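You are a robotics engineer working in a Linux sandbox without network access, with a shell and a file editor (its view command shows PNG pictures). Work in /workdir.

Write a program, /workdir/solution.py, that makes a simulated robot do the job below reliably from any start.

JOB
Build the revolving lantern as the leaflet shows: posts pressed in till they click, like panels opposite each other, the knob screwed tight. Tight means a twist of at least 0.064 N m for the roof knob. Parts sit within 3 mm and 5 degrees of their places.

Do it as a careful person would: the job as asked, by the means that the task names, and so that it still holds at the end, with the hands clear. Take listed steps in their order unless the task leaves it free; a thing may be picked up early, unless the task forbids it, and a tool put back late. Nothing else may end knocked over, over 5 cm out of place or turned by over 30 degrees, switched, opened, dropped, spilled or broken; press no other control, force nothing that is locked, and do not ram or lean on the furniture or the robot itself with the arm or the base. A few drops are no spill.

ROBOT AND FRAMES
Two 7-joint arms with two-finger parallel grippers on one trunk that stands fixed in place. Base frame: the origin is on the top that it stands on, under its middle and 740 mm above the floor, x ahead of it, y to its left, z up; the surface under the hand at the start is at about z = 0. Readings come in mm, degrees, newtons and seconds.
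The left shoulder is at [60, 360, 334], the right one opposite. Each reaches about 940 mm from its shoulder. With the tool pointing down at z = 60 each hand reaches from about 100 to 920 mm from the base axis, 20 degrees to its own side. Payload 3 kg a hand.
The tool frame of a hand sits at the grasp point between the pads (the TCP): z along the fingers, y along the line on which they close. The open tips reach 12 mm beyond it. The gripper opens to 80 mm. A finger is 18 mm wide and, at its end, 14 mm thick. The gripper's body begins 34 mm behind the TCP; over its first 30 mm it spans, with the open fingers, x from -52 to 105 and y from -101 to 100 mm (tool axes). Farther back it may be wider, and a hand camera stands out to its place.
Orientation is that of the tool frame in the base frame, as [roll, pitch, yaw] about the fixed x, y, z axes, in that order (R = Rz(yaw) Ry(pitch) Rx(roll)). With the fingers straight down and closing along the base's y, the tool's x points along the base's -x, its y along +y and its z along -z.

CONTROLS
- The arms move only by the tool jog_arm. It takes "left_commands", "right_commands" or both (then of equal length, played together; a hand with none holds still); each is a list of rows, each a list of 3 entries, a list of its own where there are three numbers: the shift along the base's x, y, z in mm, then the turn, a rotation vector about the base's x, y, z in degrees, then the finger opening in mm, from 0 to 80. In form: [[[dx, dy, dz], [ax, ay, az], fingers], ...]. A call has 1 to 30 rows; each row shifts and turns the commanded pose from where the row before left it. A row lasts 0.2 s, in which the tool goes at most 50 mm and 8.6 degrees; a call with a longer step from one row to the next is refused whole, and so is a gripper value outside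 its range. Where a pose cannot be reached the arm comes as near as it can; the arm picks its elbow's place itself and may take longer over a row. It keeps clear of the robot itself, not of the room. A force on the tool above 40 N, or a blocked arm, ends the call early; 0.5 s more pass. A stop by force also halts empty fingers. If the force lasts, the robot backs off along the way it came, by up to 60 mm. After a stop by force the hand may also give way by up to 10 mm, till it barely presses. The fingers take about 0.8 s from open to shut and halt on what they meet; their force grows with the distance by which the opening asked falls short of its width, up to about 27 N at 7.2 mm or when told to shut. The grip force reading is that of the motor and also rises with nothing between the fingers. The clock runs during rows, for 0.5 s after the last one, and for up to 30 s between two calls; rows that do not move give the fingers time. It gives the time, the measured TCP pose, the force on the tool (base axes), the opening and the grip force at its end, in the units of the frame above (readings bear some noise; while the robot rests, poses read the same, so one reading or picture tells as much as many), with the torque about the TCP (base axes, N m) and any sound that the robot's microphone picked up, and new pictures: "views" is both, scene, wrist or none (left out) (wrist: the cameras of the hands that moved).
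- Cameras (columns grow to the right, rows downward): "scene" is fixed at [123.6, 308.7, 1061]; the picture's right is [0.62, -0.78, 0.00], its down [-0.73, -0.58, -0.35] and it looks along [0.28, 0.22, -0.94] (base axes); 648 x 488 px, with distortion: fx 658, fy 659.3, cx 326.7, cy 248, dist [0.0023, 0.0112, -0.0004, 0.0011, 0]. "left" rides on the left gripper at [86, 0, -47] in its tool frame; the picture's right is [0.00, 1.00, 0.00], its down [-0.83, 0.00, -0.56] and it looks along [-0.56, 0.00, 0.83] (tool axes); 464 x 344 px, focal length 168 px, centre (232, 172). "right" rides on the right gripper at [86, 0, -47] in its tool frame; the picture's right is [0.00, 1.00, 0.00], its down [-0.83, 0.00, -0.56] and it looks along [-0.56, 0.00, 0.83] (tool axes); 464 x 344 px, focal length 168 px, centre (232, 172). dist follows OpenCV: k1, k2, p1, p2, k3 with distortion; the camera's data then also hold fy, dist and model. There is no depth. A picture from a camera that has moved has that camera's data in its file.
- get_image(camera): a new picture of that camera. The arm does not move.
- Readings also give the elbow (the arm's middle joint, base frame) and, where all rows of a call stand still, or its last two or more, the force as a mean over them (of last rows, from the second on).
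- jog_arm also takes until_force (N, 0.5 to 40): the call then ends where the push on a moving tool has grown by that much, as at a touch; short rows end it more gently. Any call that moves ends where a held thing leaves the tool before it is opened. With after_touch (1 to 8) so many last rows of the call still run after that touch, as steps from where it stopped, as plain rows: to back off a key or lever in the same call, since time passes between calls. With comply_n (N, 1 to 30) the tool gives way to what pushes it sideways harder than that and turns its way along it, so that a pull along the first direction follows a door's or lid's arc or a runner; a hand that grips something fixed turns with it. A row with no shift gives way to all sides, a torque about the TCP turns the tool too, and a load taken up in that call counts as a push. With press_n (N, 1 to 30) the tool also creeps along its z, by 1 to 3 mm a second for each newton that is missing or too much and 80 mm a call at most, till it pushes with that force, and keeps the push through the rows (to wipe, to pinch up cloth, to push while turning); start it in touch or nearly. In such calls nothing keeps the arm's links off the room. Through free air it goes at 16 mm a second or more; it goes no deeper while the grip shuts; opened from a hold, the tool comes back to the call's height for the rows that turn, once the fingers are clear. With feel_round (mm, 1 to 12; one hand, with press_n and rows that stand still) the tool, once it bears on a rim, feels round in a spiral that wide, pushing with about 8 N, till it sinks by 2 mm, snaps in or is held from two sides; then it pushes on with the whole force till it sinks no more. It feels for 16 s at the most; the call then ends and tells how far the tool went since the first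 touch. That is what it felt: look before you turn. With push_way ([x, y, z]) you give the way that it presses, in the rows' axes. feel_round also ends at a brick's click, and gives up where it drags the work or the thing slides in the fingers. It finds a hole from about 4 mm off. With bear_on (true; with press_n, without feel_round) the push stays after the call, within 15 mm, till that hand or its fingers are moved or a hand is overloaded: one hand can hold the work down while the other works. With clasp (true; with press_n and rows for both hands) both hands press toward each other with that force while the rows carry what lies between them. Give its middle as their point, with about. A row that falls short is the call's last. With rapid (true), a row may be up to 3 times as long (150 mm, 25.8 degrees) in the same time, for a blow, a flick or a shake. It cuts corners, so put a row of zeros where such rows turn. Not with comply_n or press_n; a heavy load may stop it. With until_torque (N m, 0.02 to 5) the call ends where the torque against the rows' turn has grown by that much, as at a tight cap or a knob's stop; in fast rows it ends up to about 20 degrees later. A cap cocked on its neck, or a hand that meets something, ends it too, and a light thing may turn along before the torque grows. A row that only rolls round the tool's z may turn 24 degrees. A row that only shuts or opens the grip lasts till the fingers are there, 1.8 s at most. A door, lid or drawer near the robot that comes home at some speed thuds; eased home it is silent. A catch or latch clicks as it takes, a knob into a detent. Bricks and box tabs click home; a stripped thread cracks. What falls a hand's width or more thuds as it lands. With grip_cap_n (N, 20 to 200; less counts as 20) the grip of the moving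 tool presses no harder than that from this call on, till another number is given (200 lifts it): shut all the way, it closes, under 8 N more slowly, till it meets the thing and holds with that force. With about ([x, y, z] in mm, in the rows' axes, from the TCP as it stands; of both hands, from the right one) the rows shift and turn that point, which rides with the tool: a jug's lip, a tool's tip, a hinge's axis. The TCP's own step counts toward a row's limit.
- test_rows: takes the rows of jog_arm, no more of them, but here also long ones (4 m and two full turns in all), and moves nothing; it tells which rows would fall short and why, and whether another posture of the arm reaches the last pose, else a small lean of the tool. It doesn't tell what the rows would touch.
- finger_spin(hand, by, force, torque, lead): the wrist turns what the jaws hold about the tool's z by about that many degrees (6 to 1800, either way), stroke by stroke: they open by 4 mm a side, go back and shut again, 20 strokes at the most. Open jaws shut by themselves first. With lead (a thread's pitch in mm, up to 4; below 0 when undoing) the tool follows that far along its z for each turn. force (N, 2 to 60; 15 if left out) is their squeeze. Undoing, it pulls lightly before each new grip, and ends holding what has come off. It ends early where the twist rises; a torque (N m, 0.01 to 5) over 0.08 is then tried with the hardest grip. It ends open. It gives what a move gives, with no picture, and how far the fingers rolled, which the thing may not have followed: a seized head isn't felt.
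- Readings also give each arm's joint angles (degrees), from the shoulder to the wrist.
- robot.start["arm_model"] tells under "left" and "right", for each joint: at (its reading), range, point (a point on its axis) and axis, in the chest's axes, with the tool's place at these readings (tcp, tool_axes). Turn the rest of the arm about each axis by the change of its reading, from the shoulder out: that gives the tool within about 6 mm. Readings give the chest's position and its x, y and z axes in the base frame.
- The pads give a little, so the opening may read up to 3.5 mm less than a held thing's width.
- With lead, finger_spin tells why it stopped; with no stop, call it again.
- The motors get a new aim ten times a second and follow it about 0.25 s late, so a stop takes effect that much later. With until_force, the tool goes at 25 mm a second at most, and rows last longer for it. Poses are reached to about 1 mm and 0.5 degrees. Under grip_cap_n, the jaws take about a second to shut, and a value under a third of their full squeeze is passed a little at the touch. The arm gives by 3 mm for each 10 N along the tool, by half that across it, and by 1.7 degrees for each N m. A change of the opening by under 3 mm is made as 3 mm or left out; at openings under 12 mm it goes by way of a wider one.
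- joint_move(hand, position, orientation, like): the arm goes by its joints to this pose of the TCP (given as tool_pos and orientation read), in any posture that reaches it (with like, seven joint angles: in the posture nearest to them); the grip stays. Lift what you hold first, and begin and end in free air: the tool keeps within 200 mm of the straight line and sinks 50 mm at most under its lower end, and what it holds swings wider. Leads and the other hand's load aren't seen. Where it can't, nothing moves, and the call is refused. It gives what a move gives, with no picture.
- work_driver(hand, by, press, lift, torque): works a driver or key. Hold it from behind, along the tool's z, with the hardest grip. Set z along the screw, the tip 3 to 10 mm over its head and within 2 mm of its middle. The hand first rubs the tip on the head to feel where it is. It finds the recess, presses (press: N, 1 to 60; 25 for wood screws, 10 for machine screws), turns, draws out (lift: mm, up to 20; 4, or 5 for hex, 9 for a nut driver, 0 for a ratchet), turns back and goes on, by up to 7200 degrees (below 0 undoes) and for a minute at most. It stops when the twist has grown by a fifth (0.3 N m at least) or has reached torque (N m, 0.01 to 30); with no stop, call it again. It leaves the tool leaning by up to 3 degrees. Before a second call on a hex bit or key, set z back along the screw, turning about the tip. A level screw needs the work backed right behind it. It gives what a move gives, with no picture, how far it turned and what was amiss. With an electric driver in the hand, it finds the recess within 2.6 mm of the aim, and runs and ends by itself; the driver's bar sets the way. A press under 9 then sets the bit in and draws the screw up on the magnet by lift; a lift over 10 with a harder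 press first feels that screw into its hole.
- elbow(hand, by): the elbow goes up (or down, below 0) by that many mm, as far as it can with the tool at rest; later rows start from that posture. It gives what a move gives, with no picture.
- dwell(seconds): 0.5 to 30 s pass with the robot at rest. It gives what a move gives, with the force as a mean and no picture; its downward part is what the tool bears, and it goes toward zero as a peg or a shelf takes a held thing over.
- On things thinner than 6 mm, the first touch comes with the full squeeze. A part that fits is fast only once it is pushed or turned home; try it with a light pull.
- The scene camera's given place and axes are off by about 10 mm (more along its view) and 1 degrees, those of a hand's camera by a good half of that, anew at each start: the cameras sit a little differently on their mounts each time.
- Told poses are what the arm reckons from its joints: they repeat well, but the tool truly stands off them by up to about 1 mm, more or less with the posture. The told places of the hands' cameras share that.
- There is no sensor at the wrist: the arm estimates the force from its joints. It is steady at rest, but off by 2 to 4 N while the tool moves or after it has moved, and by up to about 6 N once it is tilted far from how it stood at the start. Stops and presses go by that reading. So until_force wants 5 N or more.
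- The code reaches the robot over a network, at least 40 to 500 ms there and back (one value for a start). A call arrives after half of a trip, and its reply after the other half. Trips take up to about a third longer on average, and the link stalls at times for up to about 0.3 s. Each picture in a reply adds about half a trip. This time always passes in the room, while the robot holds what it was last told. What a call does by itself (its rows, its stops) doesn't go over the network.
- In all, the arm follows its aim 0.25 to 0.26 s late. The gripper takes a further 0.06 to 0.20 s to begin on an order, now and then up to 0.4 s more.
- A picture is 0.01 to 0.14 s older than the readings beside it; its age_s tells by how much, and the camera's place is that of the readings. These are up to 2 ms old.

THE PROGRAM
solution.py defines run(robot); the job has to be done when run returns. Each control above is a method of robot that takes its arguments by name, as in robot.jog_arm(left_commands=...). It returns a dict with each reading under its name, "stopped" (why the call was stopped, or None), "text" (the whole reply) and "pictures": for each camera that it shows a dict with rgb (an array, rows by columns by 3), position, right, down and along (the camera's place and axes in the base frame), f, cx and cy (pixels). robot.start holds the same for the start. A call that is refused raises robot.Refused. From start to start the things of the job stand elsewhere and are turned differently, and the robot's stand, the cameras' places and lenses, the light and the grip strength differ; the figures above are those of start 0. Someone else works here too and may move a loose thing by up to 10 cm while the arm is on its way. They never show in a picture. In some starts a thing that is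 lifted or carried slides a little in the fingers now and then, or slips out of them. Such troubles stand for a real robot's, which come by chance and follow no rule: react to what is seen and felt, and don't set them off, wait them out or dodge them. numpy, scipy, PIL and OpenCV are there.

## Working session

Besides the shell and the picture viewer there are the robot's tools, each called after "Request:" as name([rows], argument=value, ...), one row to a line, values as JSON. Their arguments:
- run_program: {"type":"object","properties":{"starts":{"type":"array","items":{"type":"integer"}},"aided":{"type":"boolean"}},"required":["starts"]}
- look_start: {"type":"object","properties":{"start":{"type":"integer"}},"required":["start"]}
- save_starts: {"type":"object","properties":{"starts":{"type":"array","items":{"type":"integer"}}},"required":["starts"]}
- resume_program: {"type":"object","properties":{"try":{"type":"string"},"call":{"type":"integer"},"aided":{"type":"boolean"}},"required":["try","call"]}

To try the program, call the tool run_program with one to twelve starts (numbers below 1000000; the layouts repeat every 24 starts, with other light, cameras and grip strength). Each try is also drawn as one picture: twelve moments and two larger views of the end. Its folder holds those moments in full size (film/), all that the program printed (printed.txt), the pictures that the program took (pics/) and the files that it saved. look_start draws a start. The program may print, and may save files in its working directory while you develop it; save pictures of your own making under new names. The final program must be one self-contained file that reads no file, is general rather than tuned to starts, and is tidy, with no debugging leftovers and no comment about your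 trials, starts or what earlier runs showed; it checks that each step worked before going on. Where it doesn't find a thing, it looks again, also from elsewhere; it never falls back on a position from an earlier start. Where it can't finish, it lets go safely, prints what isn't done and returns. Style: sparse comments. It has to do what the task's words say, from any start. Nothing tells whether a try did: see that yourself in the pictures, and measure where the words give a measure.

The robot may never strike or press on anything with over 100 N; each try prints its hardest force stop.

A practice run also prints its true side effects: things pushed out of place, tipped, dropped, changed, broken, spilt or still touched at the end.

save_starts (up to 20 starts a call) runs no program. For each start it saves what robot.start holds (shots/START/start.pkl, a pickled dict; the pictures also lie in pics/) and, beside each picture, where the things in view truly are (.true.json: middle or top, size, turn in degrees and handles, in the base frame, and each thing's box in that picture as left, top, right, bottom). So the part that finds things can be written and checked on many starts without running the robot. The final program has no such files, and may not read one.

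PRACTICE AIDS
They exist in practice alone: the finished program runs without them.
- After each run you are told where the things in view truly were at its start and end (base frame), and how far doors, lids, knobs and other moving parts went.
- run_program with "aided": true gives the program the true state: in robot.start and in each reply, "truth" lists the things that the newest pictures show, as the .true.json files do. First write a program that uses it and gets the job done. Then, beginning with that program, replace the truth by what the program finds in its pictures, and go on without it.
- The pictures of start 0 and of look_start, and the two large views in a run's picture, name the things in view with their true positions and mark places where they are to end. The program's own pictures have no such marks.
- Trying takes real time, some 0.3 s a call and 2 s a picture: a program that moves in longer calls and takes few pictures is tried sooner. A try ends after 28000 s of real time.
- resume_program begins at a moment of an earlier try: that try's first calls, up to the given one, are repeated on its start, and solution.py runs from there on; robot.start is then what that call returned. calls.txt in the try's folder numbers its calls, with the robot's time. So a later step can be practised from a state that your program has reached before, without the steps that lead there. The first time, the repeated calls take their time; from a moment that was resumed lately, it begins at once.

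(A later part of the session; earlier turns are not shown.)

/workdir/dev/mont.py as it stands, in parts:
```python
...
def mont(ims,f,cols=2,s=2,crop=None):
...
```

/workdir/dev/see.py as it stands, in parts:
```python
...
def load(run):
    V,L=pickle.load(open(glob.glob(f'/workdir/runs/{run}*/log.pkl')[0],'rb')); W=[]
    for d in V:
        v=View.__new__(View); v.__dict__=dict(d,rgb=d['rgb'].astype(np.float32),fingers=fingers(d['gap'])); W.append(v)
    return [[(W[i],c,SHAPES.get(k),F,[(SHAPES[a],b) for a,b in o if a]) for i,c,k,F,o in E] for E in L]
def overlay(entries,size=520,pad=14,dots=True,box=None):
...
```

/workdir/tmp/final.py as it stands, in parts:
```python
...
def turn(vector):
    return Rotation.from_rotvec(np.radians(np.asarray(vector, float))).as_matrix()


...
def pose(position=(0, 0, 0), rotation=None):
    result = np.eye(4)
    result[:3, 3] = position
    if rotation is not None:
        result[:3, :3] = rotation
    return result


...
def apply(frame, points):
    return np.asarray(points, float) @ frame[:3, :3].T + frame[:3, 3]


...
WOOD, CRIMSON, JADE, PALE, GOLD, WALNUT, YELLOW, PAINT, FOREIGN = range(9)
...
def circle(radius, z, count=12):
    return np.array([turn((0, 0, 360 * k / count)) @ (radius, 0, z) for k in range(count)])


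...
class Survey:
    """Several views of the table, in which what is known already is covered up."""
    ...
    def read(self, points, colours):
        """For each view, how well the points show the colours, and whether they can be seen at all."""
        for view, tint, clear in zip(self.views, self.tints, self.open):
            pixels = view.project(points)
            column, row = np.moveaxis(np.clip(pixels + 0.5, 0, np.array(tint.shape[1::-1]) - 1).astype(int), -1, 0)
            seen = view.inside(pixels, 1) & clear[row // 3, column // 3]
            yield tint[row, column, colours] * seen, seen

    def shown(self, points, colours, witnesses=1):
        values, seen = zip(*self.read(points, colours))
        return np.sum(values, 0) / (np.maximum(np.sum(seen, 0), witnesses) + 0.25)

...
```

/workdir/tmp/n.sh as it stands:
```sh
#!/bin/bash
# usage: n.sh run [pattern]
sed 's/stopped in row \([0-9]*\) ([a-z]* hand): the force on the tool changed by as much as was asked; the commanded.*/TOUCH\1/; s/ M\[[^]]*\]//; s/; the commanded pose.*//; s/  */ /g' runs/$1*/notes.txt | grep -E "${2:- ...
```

```bash
cd /workdir; cat src/e_space.py src/f_find.py
```

```text
# ---------------------------------------------------------------- free space

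CELL = 4.0
NOTHING = np.zeros((0, 3))
GRID = np.stack(np.meshgrid(np.arange(-120, 800, CELL), np.arange(-480, 1000, CELL), indexing="ij"), -1)


def lift(points, z):
    return np.concatenate([points, np.full(points.shape[:-1] + (1,), float(z))], -1)


def cells(points):
    index = np.round((points[..., :2] - GRID[0, 0]) / CELL).astype(int)
    return np.clip(index[..., 0], 0, GRID.shape[0] - 1), np.clip(index[..., 1], 0, GRID.shape[1] - 1)


def disc(radius):
    size = 2 * int(round(radius / CELL)) + 1
    return cv2.getStructuringElement(cv2.MORPH_ELLIPSE, (size, size))


def box_points(low, high, pitch=7.0):
    axes = [np.linspace(a, b, int(np.ceil((b - a) / pitch)) + 1) for a, b in zip(low, high)]
    points = np.stack(np.meshgrid(*axes), -1).reshape(-1, 3)
    return points[(np.isclose(points, low) | np.isclose(points, high)).any(1)]


HAND_BODY = np.vstack([box_points((-23, -103, -100), (23, 103, -33), 9), box_points((-54, -18, -88), (-24, 18, -40)),
                       box_points((72, -15, -88), (111, 15, -44)), box_points((24, -5, -100), (76, 5, -70), 10),
                       box_points((-30, -104, -160), (30, -40, -104), 15),
                       [turn((0, 0, yaw)) @ (min(30 - z / 7, 52), 0, z) for yaw in range(0, 360, 15) for z in range(-220, -100, 13)]])


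def finger_points(gap):
    one = np.vstack([box_points((-9, gap / 2, -12), (9, gap / 2 + 16, 12)),
                     box_points((-10, gap / 2 + 8, -33), (10, gap / 2 + 27, -24))])
    return np.vstack([one, one * (1, -1, 1)])


def hand_points(tools, gap, carried=NOTHING):
    tools = np.asarray(tools)
    return np.vstack([HAND_BODY, finger_points(gap), carried]) @ tools[:, :3, :3].transpose(0, 2, 1) + tools[:, None, :3, 3]


def least_height(tilt):
    """How low the tool can go over the table at that tilt."""
    z = hand_points([pose(rotation=downward(0, tilt))], 0)[0, :, 2]
    return max(5 - z[:len(HAND_BODY)].min(), 1 - z.min())


def height_map(things):
    heights = np.zeros(GRID.shape[:2], np.float32)
    for shape, frame in things:
        (i0, i1), (j0, j1) = cells(frame[:3, 3] + np.array([[-150], [150]]))
        local = apply(inverse(frame), lift(GRID[i0:i1, j0:j1], 0))
        for normals, offsets in shape.solids:
            rate = normals @ frame[2, :3]
            room = offsets + 0.5 * CELL * np.sqrt(np.maximum(1 - rate ** 2, 0)) - local @ normals.T
            cross = room / np.where(np.abs(rate) < 1e-6, 1e-6, rate)
            top = np.where(rate > -1e-6, cross, 1e4).min(-1)
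            foot = np.where(rate > -1e-6, -1e4, cross).max(-1)
            heights[i0:i1, j0:j1] = np.maximum(heights[i0:i1, j0:j1], np.where(top > foot, top, 0))
    return heights


class Space:
    """Tells how near a hand comes to what stands on the table."""

    MARGINS = ((0, 60.0), (4, 5.0), (8, 1.5), (16, 0.6), (28, 0.25))

    def __init__(self, heights, clutter):
        self.levels = [cv2.dilate(heights, disc(margin)) for margin, _ in self.MARGINS]
        self.clutter = [cv2.dilate(clutter, disc(margin)) for margin in (0, 16)]

    def headroom(self, route, gap, carried):
        """The height to which the route has to be raised to pass over everything."""
        tools = route[:1]
        for a, b in zip(route, route[1:]):
            shift, twist, count = stride(a, b, 20, 10)
            tools += [swayed(a, k * np.append(shift, twist)) for k in range(1, count + 1)]
        world = hand_points(tools, gap, carried)
        short = (np.maximum(self.levels[3], self.clutter[1])[cells(world)] + 14 - world[..., 2]).max(1)
        return np.where(short > 0, np.array(tools)[:, 2, 3] + short, 0).max()

    def cost(self, arm, tools, gap, carried=NOTHING):
        world = hand_points(tools, gap, carried)
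        wrist = arm.chain(arm.solve(tools)[0])[2][:, 5]
        ball = 68 * unit(box_points((-1, -1, -1), (1, 1, 0), 0.4))
        world = np.concatenate([wrist[:, None] + ball, world], 1)
        body = np.arange(world.shape[1]) < len(ball) + len(HAND_BODY)
        where, z = cells(world), world[..., 2]
        cost = sum(np.minimum((z < heights[where]).sum(1) / 4.0, 1.0) * price for heights, price in zip(self.clutter, (20, 4)))
        for (margin, price), heights in zip(self.MARGINS, self.levels):
            cost += price * (z < heights[where] + np.where(body, min(2 + margin / 2, 7), -4)).any(1)
        return cost + 60 * (z.min(1) < -1.5)



# ---------------------------------------------------------------- finding things by their colours

WOOD, CRIMSON, JADE, PALE, GOLD, WALNUT, YELLOW, PAINT, FOREIGN = range(9)


def ramp(values, zero, one):
    return np.clip((values - zero) / (one - zero), 0, 1)


def tints(view):
    """How well each pixel has each colour, judged against the table's wood."""
    log = np.log(cv2.GaussianBlur(view.rgb, (3, 3), 0.6) + 8)
    features = np.dstack([log[..., 0] - log[..., 1], log[..., 1] - log[..., 2], log.mean(2)])
    wood = np.array([0.16, 0.31, 4.9])
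    for width in (1.5, 1.0, 1.0, 0.7):
        weight = np.exp(-0.5 * (((features - wood) / (0.06 * width, 0.08 * width, 0.3 * width)) ** 2).sum(2)) + 1e-12
        wood = np.tensordot(weight, features, 2) / weight.sum()
    red, warm, light = np.moveaxis(features - wood, 2, 0)
    crimson = ramp(red - 0.6 * np.maximum(warm, 0), 0.1, 0.24)
    yellow = ramp(warm - red, 0.3, 0.5)
    bare = ramp(np.hypot(red, warm), 0.11, 0.06) * ramp(light, -0.5, -0.35)
    return np.dstack([bare, crimson, ramp(red, -0.25, -0.42),
                      ramp(warm, -0.08, -0.16) * ramp(np.abs(red + 0.13), 0.16, 0.1) * ramp(light, -0.35, -0.05),
                      ramp(warm - np.abs(red - 0.08), 0.05, 0.2), ramp(np.hypot(red - 0.07, warm + 0.07), 0.17, 0.1) * ramp(light, -0.25, -0.42),
                      yellow, np.maximum(crimson, yellow), 1 - bare]).astype(np.float32)


def circle(radius, z, count=12):
    return np.array([turn((0, 0, 360 * k / count)) @ (radius, 0, z) for k in range(count)])


def square(half, z):
    return np.array([turn((0, 0, yaw)) @ (half, t * half, z) for yaw in range(0, 360, 90) for t in (-0.7, -0.25, 0.25, 0.7)])


def lattice(xs, ys, zs):
    return np.array(list(itertools.product(xs, ys, zs)), float)


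CONTENTS = {"rack": [("post", flat(x, 0, 6), None) for x in RACK_PITCH * np.arange(-1, 3)] + [("spindle", flat(-2 * RACK_PITCH, 0, 4), None)],
            "stand": [("panel", flat(0, y, 5), "red" if y < 0 else "yellow") for y in PANEL_PITCH * np.arange(-1.5, 2)]}

# Points of a resting thing with the colour they should show (or should not, where the weight is below 0).
MARKS = {
    "base": [(square(61, 22), CRIMSON, 1), (square(24, 22), CRIMSON, 1), (square(82, 11), CRIMSON, -1.2)],
    "frame": [(square(61, 11), CRIMSON, 1), (square(47, 11), CRIMSON, 1), (square(24, 3), CRIMSON, -1.5), (square(78, 5), CRIMSON, -1)],
    "roof": [(square(58, 18), JADE, 1), (square(30, 30), JADE, 1), (square(78, 15), JADE, -1.2)],
    "drum": [(circle(15, 53), CRIMSON, 1), (circle(36, 52), CRIMSON, -1), (circle(27, 30), PALE, 0.3), (circle(44, 0), WOOD, 0.7)],
    "lamp": [(circle(12, 22), PALE, 1), (circle(29, 12), PALE, -1), (circle(32, 0), WOOD, 1)],
    "knob": [(circle(5, 13, 6), YELLOW, 1), (circle(30, 13), GOLD, -1), (circle(30, 0), WOOD, 0.5)],
    "rack": [(lattice([-104, -68, -22, 22, 68, 104], [-14, 14], [19]), WALNUT, 1), (lattice([-124, 124], [-12, 12], [0]), WOOD, 0.3)],
    "stand": [(lattice([-30, 30], [-70, -40, 0, 40, 70], [22]), WALNUT, 0.1), (lattice([-35, 0, 35], [-74, 74], [118]), PAINT, -0.7)],
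    "post": [(lattice([0], [0], [35, 65, 95, 115]), GOLD, 0.38), (lattice([0], [-20, 20], [115]), GOLD, -0.13)],
    "spindle": [(lattice([0], [0], [28, 35, 86]), GOLD, 0.3), (lattice([0], [0], [121, 131]), GOLD, -0.2)],
    "panel": [(lattice([-42, 0, 42], [0], [101]), PAINT, 0.25), (lattice([-42, 42], [0], [10, 55]), PAINT, 0.15),
              (lattice([-60, 60], [0], [105]), PAINT, -0.18)],
    "red": [(lattice([-42, 42], [0], [99]), CRIMSON, 0.2)],
    "yellow": [(lattice([-42, 42], [0], [99]), YELLOW, 0.2)]}
YAWS = {"base": 90, "frame": 90, "roof": 90, "rack": 360, "stand": 360}


def rests(kind, lean, height, pitch):
    return [flat(yaw=yaw) @ pose((0, 0, height), turn((0, lean, 0))) @ flat(z=-MIDDLE[kind]) for yaw in range(0, 360, pitch)]


# For things that have fallen over: their marks, the yaws to try these at, and the frames they may have there.
FALLEN = {
    "knob": (MARKS["knob"], [0], rests("knob", 92, 13, 30)),
    "lamp": (MARKS["lamp"], [0], rests("lamp", 90, 18, 24) + rests("lamp", 180, 10.6, 360)),
    "drum": ([(circle(14, 34), FOREIGN, 1), (circle(22, 36), PALE, 0.6), (circle(54, 0), WOOD, 0.5), (circle(50, 30), PALE, -0.6)],
             [0], rests("drum", 90, 28, 24) + rests("drum", 171, 30.5, 60) + rests("drum", 180, 30, 360))}


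def sleeve(radius, zs):
    return np.vstack([circle(radius, z, 4) for z in zs])


# For things that may lie any way: their colour, points within and beyond their outline, the turns that keep this
# outline about the same, and the things that have that colour too.
END_FOR_END, BRASSY = [(0, 0, 0), (180, 0, 0)], ("post", "spindle", "knob", "panel")
OUTLINES = {
    "post": (GOLD, np.vstack([lattice([0], [0], range(5, 137, 14)), sleeve(6, (22, 68, 114))]),
             np.vstack([lattice([0], [0], (-18, -9, 146, 155)), sleeve(20, (30, 106))]), END_FOR_END, BRASSY),
    "spindle": (GOLD, lattice([0], [0], range(4, 104, 6)),
                np.vstack([lattice([0], [0], (-14, -7, 111, 118)), sleeve(13, (20, 80))]), END_FOR_END, BRASSY),
    "panel": (PAINT, lattice((-44, -15, 15, 44), [0], (5, 38, 70, 103)),
              np.vstack([lattice((-56, 56), [0], (10, 54, 98)), lattice((-40, 0, 40), [0], (-7, 115))]),
              [(0, 0, 0), (0, 90, 0)], BRASSY + ("base", "frame", "drum")),
    "frame": (CRIMSON, square(54, 6), np.vstack([square(30, 6)[::2], square(78, 6)]), [(0, 0, 0)], ("base", "panel", "drum")),
    "roof": (JADE, np.vstack([square(58, 17), square(25, 28)[::2]]), square(77, 15), [(0, 0, 0)], ())}
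EMBLEMS = {"red": np.array([turn((0, 72 * k, 0)) @ (0, 0, 18) + 53 * UP for k in range(5)]),
           "yellow": lattice((-26, -20, 20, 26), [0], [42])}


def robot_shape(shoulders):
    shape = Shape()
    shape.cone(52, 0, 52, 600, count=0)
    for shoulder in shoulders:
        shape.cone(82, 0, 74, 420, count=0, at=shoulder[:2])
    return shape


class Survey:
    """Several views of the table, in which what is known already is covered up."""

    def __init__(self, views, known=()):
        self.views, self.tints, self.known = views, [tints(view) for view in views], []
        self.ends, self.open = [], []
        for view in views:
            rows, columns = np.mgrid[1:view.rgb.shape[0] + 2:3, 1:view.rgb.shape[1] + 2:3]
            rays = lift((np.dstack([columns, rows]) - view.centre) / view.focal, 1) @ view.camera[:3, :3].T
            eye = view.camera[:3, 3]
            self.ends.append((eye + rays * eye[2] / np.maximum(-rays[..., 2:], 0.1)).reshape(-1, 3))
            self.open.append(~view.fingers.hides(view.tool, eye, self.ends[-1], 3).reshape(rows.shape))
        for shape, frame in known:
            self.cover(shape, frame)

    def cover(self, shape, frame):
        self.known.append((shape, frame))
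        for view, ends, clear in zip(self.views, self.ends, self.open):
            clear &= ~shape.hides(frame, view.camera[:3, 3], ends, 3).reshape(clear.shape)

    def read(self, points, colours):
        """For each view, how well the points show the colours, and whether they can be seen at all."""
        for view, tint, clear in zip(self.views, self.tints, self.open):
            pixels = view.project(points)
            column, row = np.moveaxis(np.clip(pixels + 0.5, 0, np.array(tint.shape[1::-1]) - 1).astype(int), -1, 0)
            seen = view.inside(pixels, 1) & clear[row // 3, column // 3]
            yield tint[row, column, colours] * seen, seen

    def shown(self, points, colours, witnesses=1):
        values, seen = zip(*self.read(points, colours))
        return np.sum(values, 0) / (np.maximum(np.sum(seen, 0), witnesses) + 0.25)

    def spot(self, marks, yaws, region, count=3):
        """The likeliest few frames for a thing with these marks, each with its score."""
        points = np.vstack([points for points, _, _ in marks])
        colours, weights = np.array([(colour, weight / len(points)) for points, colour, weight in marks for _ in points]).T
        colours, weights = colours.astype(int), weights / weights[weights > 0].sum()
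        core, colour, _ = marks[0]
        reach = np.linalg.norm(core[:, :2], axis=1).min()
        near = np.zeros(region.shape, np.float32)
        near[region] = self.shown(lift(GRID[region], core[0, 2]), colour)
        every = 1 if reach < 20 else 2
        places = lift(GRID[::every, ::every][(region & (cv2.dilate(near, disc(reach)) > 0.45))[::every, ::every]], 0)
        if not len(places):
            return []
        scores, turned = np.full(len(places), -1.0), np.zeros(len(places))
        for yaw in yaws:
            marked = points @ turn((0, 0, yaw)).T
            likely = np.flatnonzero(self.shown(places[:, None] + marked[:len(core):3], colour).mean(1) > 0.3)
            score = self.shown(places[likely, None] + marked, colours) @ weights
            better = score > scores[likely]
            scores[likely[better]], turned[likely[better]] = score[better], yaw
        found = []
        while len(found) < count and scores.max() > 0.2:
            k = scores.argmax()
            found.append((scores[k], flat(*places[k], turned[k])))
            scores[np.linalg.norm(places - places[k], axis=1) < 18] = -1
        return found

    def candidates(self, marks, yaws, region, least):
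        """The best few spots, each with its score, the views that show it and what may hide it."""
        found = self.spot(marks, yaws, region)
        return [(score, frame, [view for view in self.views if view.inside(view.project(frame[:3, 3]), 8)],
                 [(shape, where) for shape, where in self.known if apart(where, frame) < 300 or not where[:3, 3].any()])
                for score, frame in found if score >= max(least, found[0][0] - 0.15)]

    def standing(self, kind, region, contents):
        marks = [(apply(thing.slot, points), colour, weight) for thing in contents
                 for points, colour, weight in MARKS[thing.kind] + MARKS.get(thing.colour, [])] + MARKS[kind]
        parts = [(SHAPES[kind], np.eye(4))] + [(thing.shape, thing.slot) for thing in contents]
        return [(score, *refine_group(parts, frame @ flat(yaw=yaw), views, others, (5, 5, 0.01, 0.01, 0.01, 5)))
                for score, frame, views, others in self.candidates(marks, range(0, YAWS.get(kind, 1), 6), region, 0.42)
                for yaw in ((0, -3.5, 3.5) if kind in CONTENTS else (0,))]

    def toppled(self, kind, region):
        marks, yaws, frames = FALLEN[kind]
        parts, pivot, results = [(SHAPES[kind], np.eye(4))], (0, 0, MIDDLE[kind]), []
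        for score, frame, views, others in self.candidates(marks, yaws, region, 0.3):
            fits = [refine_group(parts, frame @ rest, views, others, (6, 6, 0.1, 0.05, 0.05, 12), pivot, (7, 4, 2, 2))
                    for rest in frames]
            fits.sort(key=lambda entry: -entry[0])
            if fits[0][0] < FAIR[kind] + 0.08:
                propped = [refine_group(parts, start, views, others, (6, 6, 6, 12, 12, 12), pivot, (7, 5, 3, 2, 2))
                           for _, start in fits[:3]]
                fits += [(share - 0.06, fitted) for share, fitted in propped]
            results += [(score, *entry) for entry in fits]
        return results

    def tumbled(self, kind, region, seeds):
        """The likeliest frames of a thing in any attitude, each with its score; found by many small climbs."""
        colour, within, beyond, _, _ = OUTLINES[kind]
        middle, random = np.array([0, 0, MIDDLE[kind]]), np.random.default_rng(0)
        marks = np.vstack([within, beyond]) - middle
        weights = np.repeat([1 / len(within), -0.7 / len(beyond)], [len(within), len(beyond)])

        def rated(places, turns):
            points = places[:, None] + marks @ turns.transpose(0, 2, 1)
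            sunk = np.maximum(-points[:, :len(within), 2].min(1), 0)
            return self.shown(points, colour, 2) @ weights - 0.03 * sunk - (kind not in SLIM) * (turns[:, 2, 2] < 0.3)

        hull = np.vstack([layer[self.shown(layer, colour, 2) > 0.52] for layer in (lift(GRID[region], z) for z in range(2, 200, 5))]
                         + [apply(seed, within) for seed in seeds])
        turns = Rotation.random(12000, random).as_matrix()
        places = random.choice(hull, len(turns)) - (turns @ random.choice(marks[:len(within)], len(turns))[..., None])[..., 0]
        places[:len(seeds)], turns[:len(seeds)] = [apply(seed, middle) for seed in seeds], [seed[:3, :3] for seed in seeds]
        scores = rated(places, turns)
        for step, count in zip(np.geomspace(16, 0.8, 36), np.geomspace(1500, 100, 36).astype(int)):
            best = np.argsort(-scores)[:count]
            places, turns, scores = places[best], turns[best], scores[best]
            for _ in range(3):
                shifts, twists = random.normal(0, step, (2, count, 3)) * random.random((2, count, 3)) ** 2
                pivots = (turns @ random.choice(marks[:len(within)], count)[..., None])[..., 0]
                twists = turn(1.5 * twists)
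                trial = places + shifts + pivots - (twists @ pivots[..., None])[..., 0], twists @ turns
                rating = rated(*trial)
                better = rating > scores
                places[better], turns[better], scores[better] = trial[0][better], trial[1][better], rating[better]
        found = []
        while len(found) < 4 and scores.max() > max([0.3] + [score - 0.2 for score, _ in found]):
            k = scores.argmax()
            found.append((scores[k], pose(places[k] - turns[k] @ middle, turns[k])))
            scores[np.linalg.norm(places - places[k], axis=1) < 10] = -1
        return found

    def anyhow(self, kind, region, seeds, others):
        """Like standing, for a thing that may lie or lean any way."""
        parts, pivot, results = [(SHAPES[kind], np.eye(4))], np.array([0, 0, MIDDLE[kind]]), []
        for score, frame in self.tumbled(kind, region, seeds):
            views = [view for view in self.views if view.inside(view.project(apply(frame, pivot)), 8)]
            for flip, roll in itertools.product(OUTLINES[kind][3], (0, 30, 60) if kind == "post" else (0,)):
                start = frame @ pose(pivot, turn(flip) @ turn((0, 0, roll))) @ pose(-pivot)
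                results.append((score, *refine_group(parts, start, views, others, (5, 5, 5, 8, 8, 8), pivot, (6, 4, 3, 2, 2))))
        return results

    def locate(self, kind, region, contents=(), least=0.0, fallen=False, results=()):
        """The frame of the best match for that kind of thing, with the things it holds, or None."""
        results = list(results)
        if kind not in SLIM:
            results += [(score, share + 0.06 * (fallen or bool(results)), frame) for score, share, frame in self.standing(kind, region, contents)]
        if fallen:
            results += self.toppled(kind, region)
        results = sorted((entry for entry in results if entry[1] >= least), key=lambda entry: -0.5 * entry[0] - entry[1])
        self.last = [(r[0], r[1], lean_of(r[2])) for r in results]
        if results and kind == "lamp" and fallen and not self.hole_shows(results[0][2]):
            return results[0][2] @ pose((0, 0, 21.6), turn((180, 0, 0)))
        return results[0][2] if results else None

    def hole_shows(self, lamp):
        """Whether the lamp's dark hole is at the end where this frame has it."""
        vote = 0.0
        for view, (z, sign) in itertools.product(self.views, ((21.6, 1), (0, -1))):
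            facing = sign * unit(view.camera[:3, 3] - apply(lamp, (0, 0, z))) @ lamp[:3, 2]
            middle, round_it = (view.sample(view.project(apply(lamp, circle(radius, z)))[None])[0].mean(1) for radius in (2, 9))
            vote += sign * max(facing - 0.17, 0) * (np.clip(1 - middle.min() / (np.median(round_it) + 1), 0, 0.45) - 0.2)
        return vote >= 0

    def right_way_up(self, panel, colour):
        """The panel's frame, turned over if its emblem stands on its head."""
        def ink(frame):
            return sum(view.sample(view.project(apply(frame, EMBLEMS[colour]))[None])[0, :, 1].mean() for view in self.views)

        return (max if colour == "red" else min)(panel, panel @ pose((0, 0, 108), turn((0, 180, 0))), key=ink)

    def yellowness(self, panel, others):
        points, total = apply(panel, lattice(range(-42, 43, 12), [0], [80, 92, 104])), []
        for view, tint in zip(self.views, self.tints):
            pixels = view.project(points)
            seen = view.inside(pixels) & ~np.any([shape.hides(frame, view.camera[:3, 3], points, 2) for shape, frame in others], 0)
            total += list(view.sample(pixels[None], tint[..., YELLOW] - tint[..., CRIMSON])[0, seen])
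        return np.mean(total) if total else 0.0

    def wooden(self, points):
        return np.max([value for value, _ in self.read(points, WOOD)], 0) > 0.6

    def table(self):
        bare = cv2.morphologyEx(self.wooden(lift(GRID, 0)).astype(np.uint8), cv2.MORPH_OPEN, disc(8))
        _, labels, stats, _ = cv2.connectedComponentsWithStats(cv2.dilate(bare, disc(16)))
        table = np.zeros_like(bare)
        if bare.any():
            main = (labels == 1 + stats[1:, cv2.CC_STAT_AREA].argmax()) & (bare > 0)
            cv2.fillConvexPoly(table, cv2.convexHull(np.argwhere(main)[:, ::-1].astype(np.int32)), 1)
        return table

    def clutter(self, table):
        """How high the things on the table that are not covered up can be; a leaflet slopes back from its foot."""
        floor = lift(GRID, 0)
        bare = cv2.morphologyEx(self.wooden(floor).astype(np.uint8), cv2.MORPH_OPEN, disc(8)) > 0
        seen = np.any([seen for _, seen in self.read(floor, WOOD)], 0)
        kit = cv2.dilate(height_map(self.known), disc(28)) > 0
        taken = cv2.morphologyEx((seen & ~bare & ~kit) * cv2.erode(table, disc(16)), cv2.MORPH_OPEN, disc(8)) > 0
        levels = np.arange(10, 280, 10)
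        clear = np.array([self.wooden(lift(GRID[taken], z)) for z in levels])
        heights = np.zeros(taken.shape, np.float32)
        heights[taken] = np.where(clear.any(0), levels[clear.argmax(0)], levels[-1])
        heights = cv2.dilate(heights, disc(4)) * taken
        leaflet = cv2.blur((self.shown(floor, PALE) - 0.3) * taken, (15, 15)) > 0
        depth = np.cumsum(taken, 0)
        depth -= np.maximum.accumulate(depth * ~taken, 0)
        return np.where(leaflet, np.minimum(heights, 1.9 * CELL * depth), heights).astype(np.float32)
```

```bash
cd /workdir; grep -n -E "search drum" runs/044_start23/notes.txt | cut -c1-200; cat dev/see.py; python3 dev/see.py 044_start23 52,59 3 400
```

```text
149:#46 search drum [[0.66, 0.85, 178.0], [0.66, 0.84, 177.95], [0.66, 0.84, 178.08], [0.66, 0.67, 171.01]] [ 519.79 -134.14   58.52]
162:#49 search drum [[0.76, 0.88, 179.99], [0.68, 0.88, 179.99], [0.76, 0.71, 171.01], [0.76, 0.66, 171.01]] [ 401.29 -141.14   58.04]
175:#52 search drum [[0.87, 0.63, 90.01], [0.87, 0.62, 89.97], [0.87, 0.58, 89.98], [0.87, 0.58, 88.24]] [414.18 -93.23  27.99]
188:#56 search drum [[0.74, 0.85, 180.0], [0.7, 0.73, 179.37], [0.7, 0.71, 179.33], [0.7, 0.71, 179.37]] [424.6  -90.66  58.04]
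200:#59 search drum [[0.87, 0.57, 90.0], [0.87, 0.56, 88.68], [0.87, 0.55, 89.98]] [421.49 -87.74  27.98]
212:#62 search drum [[0.73, 0.86, 179.99], [0.7, 0.74, 179.03], [0.7, 0.74, 179.04], [0.73, 0.7, 171.01]] [425.88 -93.46  58.03]
224:#65 search drum [[0.86, 0.59, 91.43], [0.86, 0.59, 90.01], [0.86, 0.59, 89.98], [0.75, 0.61, 91.48]] [414.39 -89.11  26.94]
237:#68 search drum [[0.76, 0.7, 90.01], [0.76, 0.69, 90.01], [0.76, 0.64, 92.37], [0.76, 0.63, 92.36]] [ 516.37 -117.95   27.99]
252:#71 search drum [[0.75, 0.68, 90.0], [0.75, 0.68, 90.0], [0.75, 0.58, 90.0]] [ 519.41 -121.14   28.02]
265:#74 search drum [[0.75, 0.66, 90.0], [0.75, 0.65, 90.0], [0.75, 0.57, 85.31], [0.75, 0.56, 85.31]] [ 521.28 -124.78   28.01]
278:#77 search drum [[0.76, 0.66, 89.35], [0.76, 0.66, 89.35], [0.76, 0.65, 90.01], [0.76, 0.61, 90.01]] [ 523.38 -128.92   28.39]
291:#80 search drum [[0.73, 0.72, 90.0], [0.73, 0.69, 90.0], [0.73, 0.58, 90.0]] [ 525.32 -133.44   28.03]
import sys,pickle,glob
sys.path.insert(0,'/workdir/dev')
for f in sorted(glob.glob('/workdir/src/[a-h]_*.py')): exec(open(f).read())
np.set_printoptions(precision=2,suppress=True,linewidth=170)
from mont import mont
def load(run):
    V,L=pickle.load(open(glob.glob(f'/workdir/runs/{run}*/log.pkl')[0],'rb')); W=[]
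    for d in V:
        v=View.__new__(View); v.__dict__=dict(d,rgb=d['rgb'].astype(np.float32),fingers=fingers(d['gap'])); W.append(v)
    return [[(W[i],c,SHAPES.get(k),F,[(SHAPES[a],b) for a,b in o if a]) for i,c,k,F,o in E] for E in L]
def overlay(entries,size=520,pad=14,dots=True,box=None):
    v=entries[-1][0]; entries=[e for e in entries if e[0] is v]
    SS=[Sight(*e) for e in entries]; SS=[S for S in SS if len(S.points)]
    if box is None:
        a=np.vstack([S.pixels for S in SS]) if SS else np.array([[150,120],[310,330]])
        c=(a.min(0)+a.max(0))/2; h=np.ptp(a,axis=0).max()/2+pad
    else: c=np.array(box[:2],float); h=box[2]
    s=size/(2*h); M=np.array([[s,0,size/2-s*c[0]],[0,s,size/2-s*c[1]]])
    im=cv2.warpAffine(v.rgb[:,:,::-1].astype(np.uint8),M,(size,size),flags=cv2.INTER_CUBIC)
    for S in SS if dots else []:
        S.measure(2); ok=((np.abs(S.offsets)<0.9)&(S.weights>0.15)).any(1)
        for p,o in zip(S.pixels,ok): cv2.circle(im,tuple(int(round(t*16)) for t in M@[*p,1]),24,(0,255,0) if o else (255,0,255),-1,cv2.LINE_AA,4)
    return im
if __name__=='__main__':
    L=load(sys.argv[1]); ims=[]
    for t in sys.argv[2].split(','):
        n=int(t.rstrip('rf')); ims.append((t,overlay(L[n],int(sys.argv[4]) if len(sys.argv)>4 else 480,dots='r' not in t,box=(232,172,232) if 'f' in t else None)))
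    mont(ims,'/workdir/tmp/a.png',int(sys.argv[3]) if len(sys.argv)>3 else 4,1)
def ortho(v,cam,F,xr,yr,s=8,grid=10):
    xs=np.arange(xr[0],xr[1],1/s); ys=np.arange(yr[1],yr[0],-1/s)
    P=F[:3,3]+xs[None,:,None]*F[:3,0]+ys[:,None,None]*F[:3,1]
    im=cv2.remap(v.rgb[:,:,::-1].astype(np.uint8),v.project(P,cam).astype(np.float32),None,cv2.INTER_CUBIC)
    for y in range(int(np.ceil(yr[0]/grid)*grid),int(yr[1]),grid):
        r=int((yr[1]-y)*s); cv2.line(im,(0,r),(14,r),(255,255,0),1); cv2.putText(im,str(y),(16,r+4),0,0.4,(255,255,0),1)
    for x in range(int(np.ceil(xr[0]/grid)*grid),int(xr[1]),grid):
        c=int((x-xr[0])*s); cv2.line(im,(c,im.shape[0]-12),(c,im.shape[0]),(255,255,0),1); cv2.putText(im,str(x),(c-6,im.shape[0]-14),0,0.4,(255,255,0),1)
    return im

def bundle(make,d0,groups,sp=(1.5,1.5,1.5,1,1,1),sd=1.5,reaches=(4,3,2,2,2),fixed=()):
    """groups: list of (F,[(view,cam,others)])"""
    names=[k for k in d0 if k not in fixed]; n=len(names); x=np.zeros(n+6*len(groups)); prior=np.array([sd]*n+list(sp)*len(groups))
    shape=lambda x: make(**dict(d0,**{k:d0[k]+x[i] for i,k in enumerate(names)}))
    for reach in reaches:
        sh0=shape(x); alt=[shape(x+0.01*np.eye(len(x))[i]) for i in range(n)]; J=[];O=[];W=[];E=[]
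        for g,(F0,vs) in enumerate(groups):
            p=x[n+6*g:n+6*g+6]; F=F0@nudge(p)
            for v,c,o in vs:
                S=Sight(v,c,sh0,F,o); E.append((v,c,sh0,F,o))
                if not len(S.points): continue
                S.measure(reach); j=np.zeros((len(S.points),len(x))); eye=apply(inverse(F),c[:3,3])
                f=lambda G,P:((v.project(apply(G,P),c)-S.pixels)*S.normal).sum(1)/0.01
                for i in range(n): j[:,i]=f(F,alt[i].outline(eye)[S.keep,:3])
                for i in range(6): j[:,n+6*g+i]=f(F0@nudge(p+0.01*np.eye(6)[i]),S.points)
                J.append(j);O.append(S.offsets);W.append(S.weights)
        J,O,W=np.vstack(J),np.vstack(O),np.vstack(W); ch=np.zeros(len(x))
        for w in np.geomspace(reach*.6,reach*.25,5):
            m=O-(J@ch)[:,None]; vo=W*np.exp(-.5*(m/w)**2); pk=vo.argmax(1)[:,None]; wt=np.take_along_axis(vo,pk,1)[:,0]/.36
            N=J.T@(J*wt[:,None])+np.diag(prior**-2.); ch=np.linalg.solve(N,J.T@(wt*np.take_along_axis(O,pk,1)[:,0])-x/prior**2)
        x=x+ch
    sg=np.sqrt(np.diag(np.linalg.inv(N)))
    print('share %.2f'%((np.abs(m)<.9)&(W>.15)).any(1).mean(),' '.join(f'{k}={d0[k]+x[i]:.2f}({sg[i]:.2f})' for i,k in enumerate(names)),'mean pose',x[n:].reshape(-1,6).mean(0))
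    return E
def gather(runs,kind,least=0.7,far=230):
    G=[]; seen=set()
    for r in runs:
        for E in load(r):
            for v,c,sh,F,o in E:
                key=(id(v),tuple((F[:3,3]/20).round()))
                if sh is SHAPES[kind] and key not in seen and np.linalg.norm(c[:3,3]-F[:3,3])<far:
                    S=Sight(v,c,sh,F,o)
                    if len(S.points)<20: continue
                    S.measure(2)
                    if ((np.abs(S.offsets)<0.9)&(S.weights>0.15)).any(1).mean()>least: G.append((F,[(v,c,o)])); seen.add(key)
        globals().setdefault('KEEP',[]).append(G)
    return G
```

View /workdir/tmp/a.png

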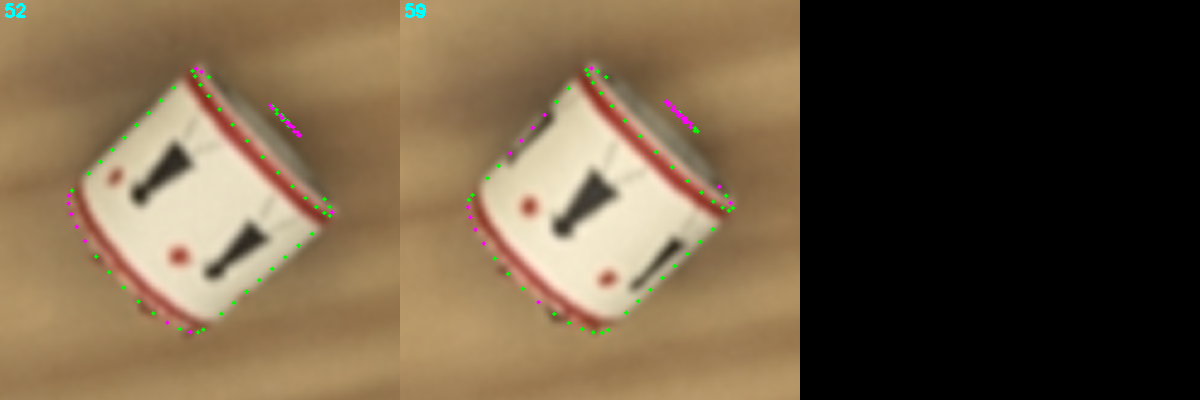

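```bash
cd /workdir; cat > tmp/t14.py <<'E'
import sys; sys.argv=sys.argv[:1]+sys.argv[1:]
exec(open('/workdir/dev/see.py').read().split("if __name__")[0])
L=load(sys.argv[1]); ims=[]
for t in sys.argv[2].split(','):
    for e in L[int(t)]:
        ims.append((t,overlay([e],250,dots=False)))
mont(ims,'/workdir/tmp/a.png',6,1)
E
python3 tmp/t14.py 044_start23 52,59,65,68,71,80; grep -l -E "search drum .*9[01]\.[0-9]+\]" runs/*/notes.txt
```

```text
runs/044_start23/notes.txt
```

View /workdir/tmp/a.png

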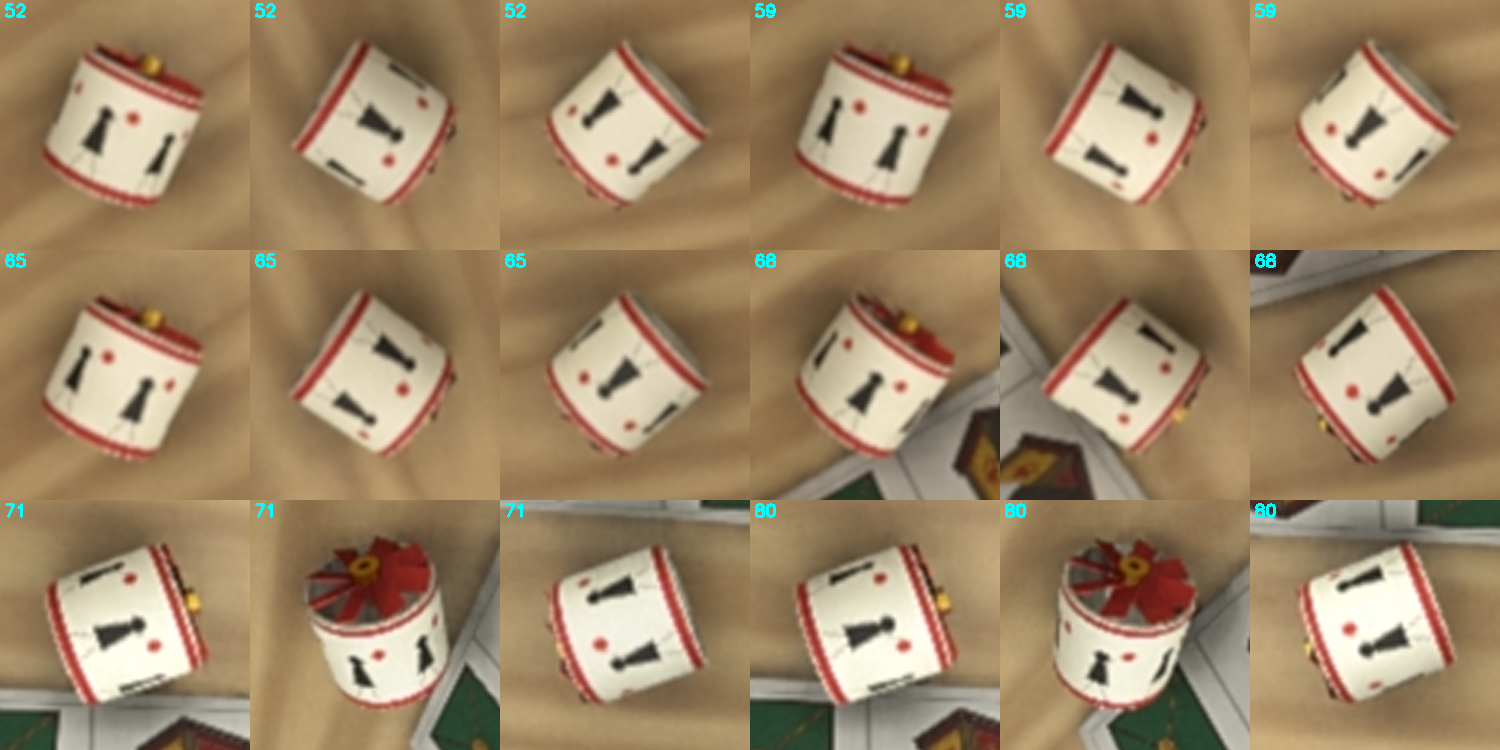

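```bash
cd /workdir; cat > tmp/t15.py <<'E'
exec(open('/workdir/dev/see.py').read().split("if __name__")[0])
L=load('044_start23')
for n in (52,59,65,68,71,74,77,80):
    E=L[n]; S=Survey([e[0] for e in E]); F=E[0][3]
    for e in E: e[0].camera=e[1]
    out=[]
    for G in (F,F@pose((0,0,50),turn((180,0,0)))):
        out.append([round(float(S.shown(apply(G,circle(r,z,24)),CRIMSON).mean()),3) for r,z in ((15,53),(19,54),(28,34),(28,37),(28,40))]+[round(float(S.shown(apply(G,circle(3,56,6)),YELLOW).mean()),3)])
    print(n,out)
E
python3 tmp/t15.py; tmp/n.sh 044_start22 "." 200 | sed -n '/Setback: there is no way/,$p' | head -5;  tmp/n.sh 044_start22 "." 220 | grep -n -B40 -m1 "Setback: there is no way" | cut -c1-200
```

```text
52 [[0.138, 0.116, 0.0, 0.0, 0.034, 0.0], [0.465, 0.296, 0.037, 0.0, 0.077, 0.003]]
59 [[0.132, 0.114, 0.0, 0.0, 0.053, 0.0], [0.475, 0.308, 0.002, 0.0, 0.076, 0.0]]
65 [[0.093, 0.153, 0.0, 0.0, 0.007, 0.0], [0.36, 0.205, 0.0, 0.017, 0.084, 0.0]]
68 [[0.588, 0.478, 0.072, 0.065, 0.075, 0.018], [0.144, 0.124, 0.0, 0.0, 0.0, 0.0]]
71 [[0.559, 0.471, 0.143, 0.091, 0.085, 0.325], [0.241, 0.147, 0.067, 0.061, 0.042, 0.0]]
74 [[0.574, 0.453, 0.141, 0.089, 0.085, 0.318], [0.232, 0.14, 0.072, 0.052, 0.039, 0.0]]
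77 [[0.529, 0.405, 0.147, 0.115, 0.097, 0.171], [0.204, 0.22, 0.026, 0.0, 0.0, 0.0]]
80 [[0.639, 0.509, 0.127, 0.077, 0.09, 0.308], [0.207, 0.163, 0.051, 0.051, 0.057, 0.0]]
Setback: there is no way to bring the panel to its place
posture left 29.45 [-108. 9. -45. 103. 5. 100. -5.] [-150. 7. 0. 103. 0. 100. -0.]
#107 search panel [[0.79, 0.95, 176.31], [0.63, 0.73, 86.27], [0.79, 0.55, 96.42]] [526.75 266.75 113.72]
 truth yellow lantern panel [523.0, 266.0, 59.0] -78.00 4 [5.0, 113.0]
found panel [519.97 265.19 5.95] 3.69
354-posture left 34.92 [ 15. 7. 58. 138. -10. 38. -106.] [ 73. 4. 0. 138. 0. 38. -113.]
355- no left 5.09 tilt 10 yaw 103 [0. 0.] hort: row 14, 15 (row 14: the arm would meet the other arm; short by 48.0 mm and 6.0 degrees; no clear posture reaches the last pose from here; it does with t
356-posture left 34.92 [ 15. 7. 58. 138. -10. 38. -106.] [ 73. 4. 0. 138. 0. 38. -113.]
357- no left 8.19 tilt 10 yaw -77 [0. 0.] hort: row 21, 22 (row 21: the arm would meet the other arm; short by 41.0 mm and 13.0 degrees; no clear posture reaches the last pose from here; it does with 
358-posture left 34.92 [ 15. 7. 58. 138. -10. 38. -106.] [ 73. 4. 0. 138. 0. 38. -113.]
359- no left 6.14 tilt 0 yaw 103 [0. 0.] hort: row 14, 15 (row 14: the arm would meet the other arm; short by 37.0 mm and 3.0 degrees; another posture of the arm reaches the last pose)
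360-posture left 34.92 [ 15. 7. 58. 138. -10. 38. -106.] [ 73. 4. 0. 138. 0. 38. -113.]
361- no left 15.63 tilt 20 yaw -77 [0. 0.] hort: row 21, 22 (row 21: the arm would meet the other arm; short by 53.0 mm and 16.0 degrees; no clear posture reaches the last pose from here; it does with
362-posture left 34.92 [ 15. 7. 58. 138. -10. 38. -106.] [ 73. 4. 0. 138. 0. 38. -113.]
363- no left 13.83 tilt 20 yaw 103 [0. 0.] hort: row 14, 15 (row 14: the arm would meet the other arm; short by 60.0 mm and 7.0 degrees; no clear posture reaches the last pose from here; it does with 
364-posture left 34.92 [ 15. 7. 58. 138. -10. 38. -106.] [ 73. 4. 0. 138. 0. 38. -113.]
365- no left 13.75 tilt 10 yaw 103 [0. 0.] hort: row 14, 15 (row 14: the arm would meet the other arm; short by 50.0 mm and 4.0 degrees; no clear posture reaches the last pose from here; it does with 
366-posture left 34.92 [ 15. 7. 58. 138. -10. 38. -106.] [ 73. 4. 0. 138. 0. 38. -113.]
367- no left 17.02 tilt 10 yaw -77 [0. 0.] hort: row 21, 22 (row 21: the arm would meet the other arm; short by 37.0 mm and 12.0 degrees; no clear posture reaches the last pose from here; it does with
368-posture left 34.92 [ 15. 7. 58. 138. -10. 38. -106.] [ 73. 4. 0. 138. 0. 38. -113.]
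369- no left 13.85 tilt 10 yaw 103 [0. 0.] hort: row 14, 15 (row 14: the arm would meet the other arm; short by 45.0 mm and 5.0 degrees; no clear posture reaches the last pose from here; it does with 
370-posture left 34.92 [ 15. 7. 58. 138. -10. 38. -106.] [ 73. 4. 0. 138. 0. 38. -113.]
371- no left 14.89 tilt 0 yaw 103 [0. 0.] hort: row 14, 15 (row 14: the arm would meet the other arm; short by 38.0 mm and 3.0 degrees; another posture of the arm reaches the last pose)
372-posture left 34.92 [ 15. 7. 58. 138. -10. 38. -106.] [ 73. 4. 0. 138. 0. 38. -113.]
373- no left 5.00 tilt 10 yaw 103 [0. 0.] hort: row 14, 15 (row 14: the arm would meet the other arm; short by 51.0 mm and 4.0 degrees; no clear posture reaches the last pose from here; it does with t
374-posture left 34.92 [ 15. 7. 58. 138. -10. 38. -106.] [ 73. 4. 0. 138. 0. 38. -113.]
375- no left 5.09 tilt 10 yaw 103 [0. 0.] hort: row 14, 15 (row 14: the arm would meet the other arm; short by 48.0 mm and 6.0 degrees; no clear posture reaches the last pose from here; it does with t
376-posture left 34.92 [ 15. 7. 58. 138. -10. 38. -106.] [ 73. 4. 0. 138. 0. 38. -113.]
377- no left 8.19 tilt 10 yaw -77 [0. 0.] hort: row 21, 22 (row 21: the arm would meet the other arm; short by 41.0 mm and 13.0 degrees; no clear posture reaches the last pose from here; it does with 
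378-posture left 34.92 [ 15. 7. 58. 138. -10. 38. -106.] [ 73. 4. 0. 138. 0. 38. -113.]
379- no left 6.14 tilt 0 yaw 103 [0. 0.] hort: row 14, 15 (row 14: the arm would meet the other arm; short by 37.0 mm and 3.0 degrees; another posture of the arm reaches the last pose)
380-posture left 34.92 [ 15. 7. 58. 138. -10. 38. -106.] [ 73. 4. 0. 138. 0. 38. -113.]
381- no left 15.63 tilt 20 yaw -77 [0. 0.] hort: row 21, 22 (row 21: the arm would meet the other arm; short by 53.0 mm and 16.0 degrees; no clear posture reaches the last pose from here; it does with
382-posture left 34.92 [ 15. 7. 58. 138. -10. 38. -106.] [ 73. 4. 0. 138. 0. 38. -113.]
383- no left 13.83 tilt 20 yaw 103 [0. 0.] hort: row 14, 15 (row 14: the arm would meet the other arm; short by 60.0 mm and 7.0 degrees; no clear posture reaches the last pose from here; it does with 
384-posture left 34.92 [ 15. 7. 58. 138. -10. 38. -106.] [ 73. 4. 0. 138. 0. 38. -113.]
385- no left 13.75 tilt 10 yaw 103 [0. 0.] hort: row 14, 15 (row 14: the arm would meet the other arm; short by 50.0 mm and 4.0 degrees; no clear posture reaches the last pose from here; it does with 
386-posture left 34.92 [ 15. 7. 58. 138. -10. 38. -106.] [ 73. 4. 0. 138. 0. 38. -113.]
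387- no left 17.02 tilt 10 yaw -77 [0. 0.] hort: row 21, 22 (row 21: the arm would meet the other arm; short by 37.0 mm and 12.0 degrees; no clear posture reaches the last pose from here; it does with
388-posture left 34.92 [ 15. 7. 58. 138. -10. 38. -106.] [ 73. 4. 0. 138. 0. 38. -113.]
389- no left 13.85 tilt 10 yaw 103 [0. 0.] hort: row 14, 15 (row 14: the arm would meet the other arm; short by 45.0 mm and 5.0 degrees; no clear posture reaches the last pose from here; it does with 
390-posture left 34.92 [ 15. 7. 58. 138. -10. 38. -106.] [ 73. 4. 0. 138. 0. 38. -113.]
391- no left 14.89 tilt 0 yaw 103 [0. 0.] hort: row 14, 15 (row 14: the arm would meet the other arm; short by 38.0 mm and 3.0 degrees; another posture of the arm reaches the last pose)
392-posture left 34.92 [ 15. 7. 58. 138. -10. 38. -106.] [ 73. 4. 0. 138. 0. 38. -113.]
393-posture left 29.20 [-108. 9. -45. 104. 4. 100. -5.] [-150. 7. 0. 104. 0. 100. -0.]
394:Setback: there is no way to bring the panel to its place
```

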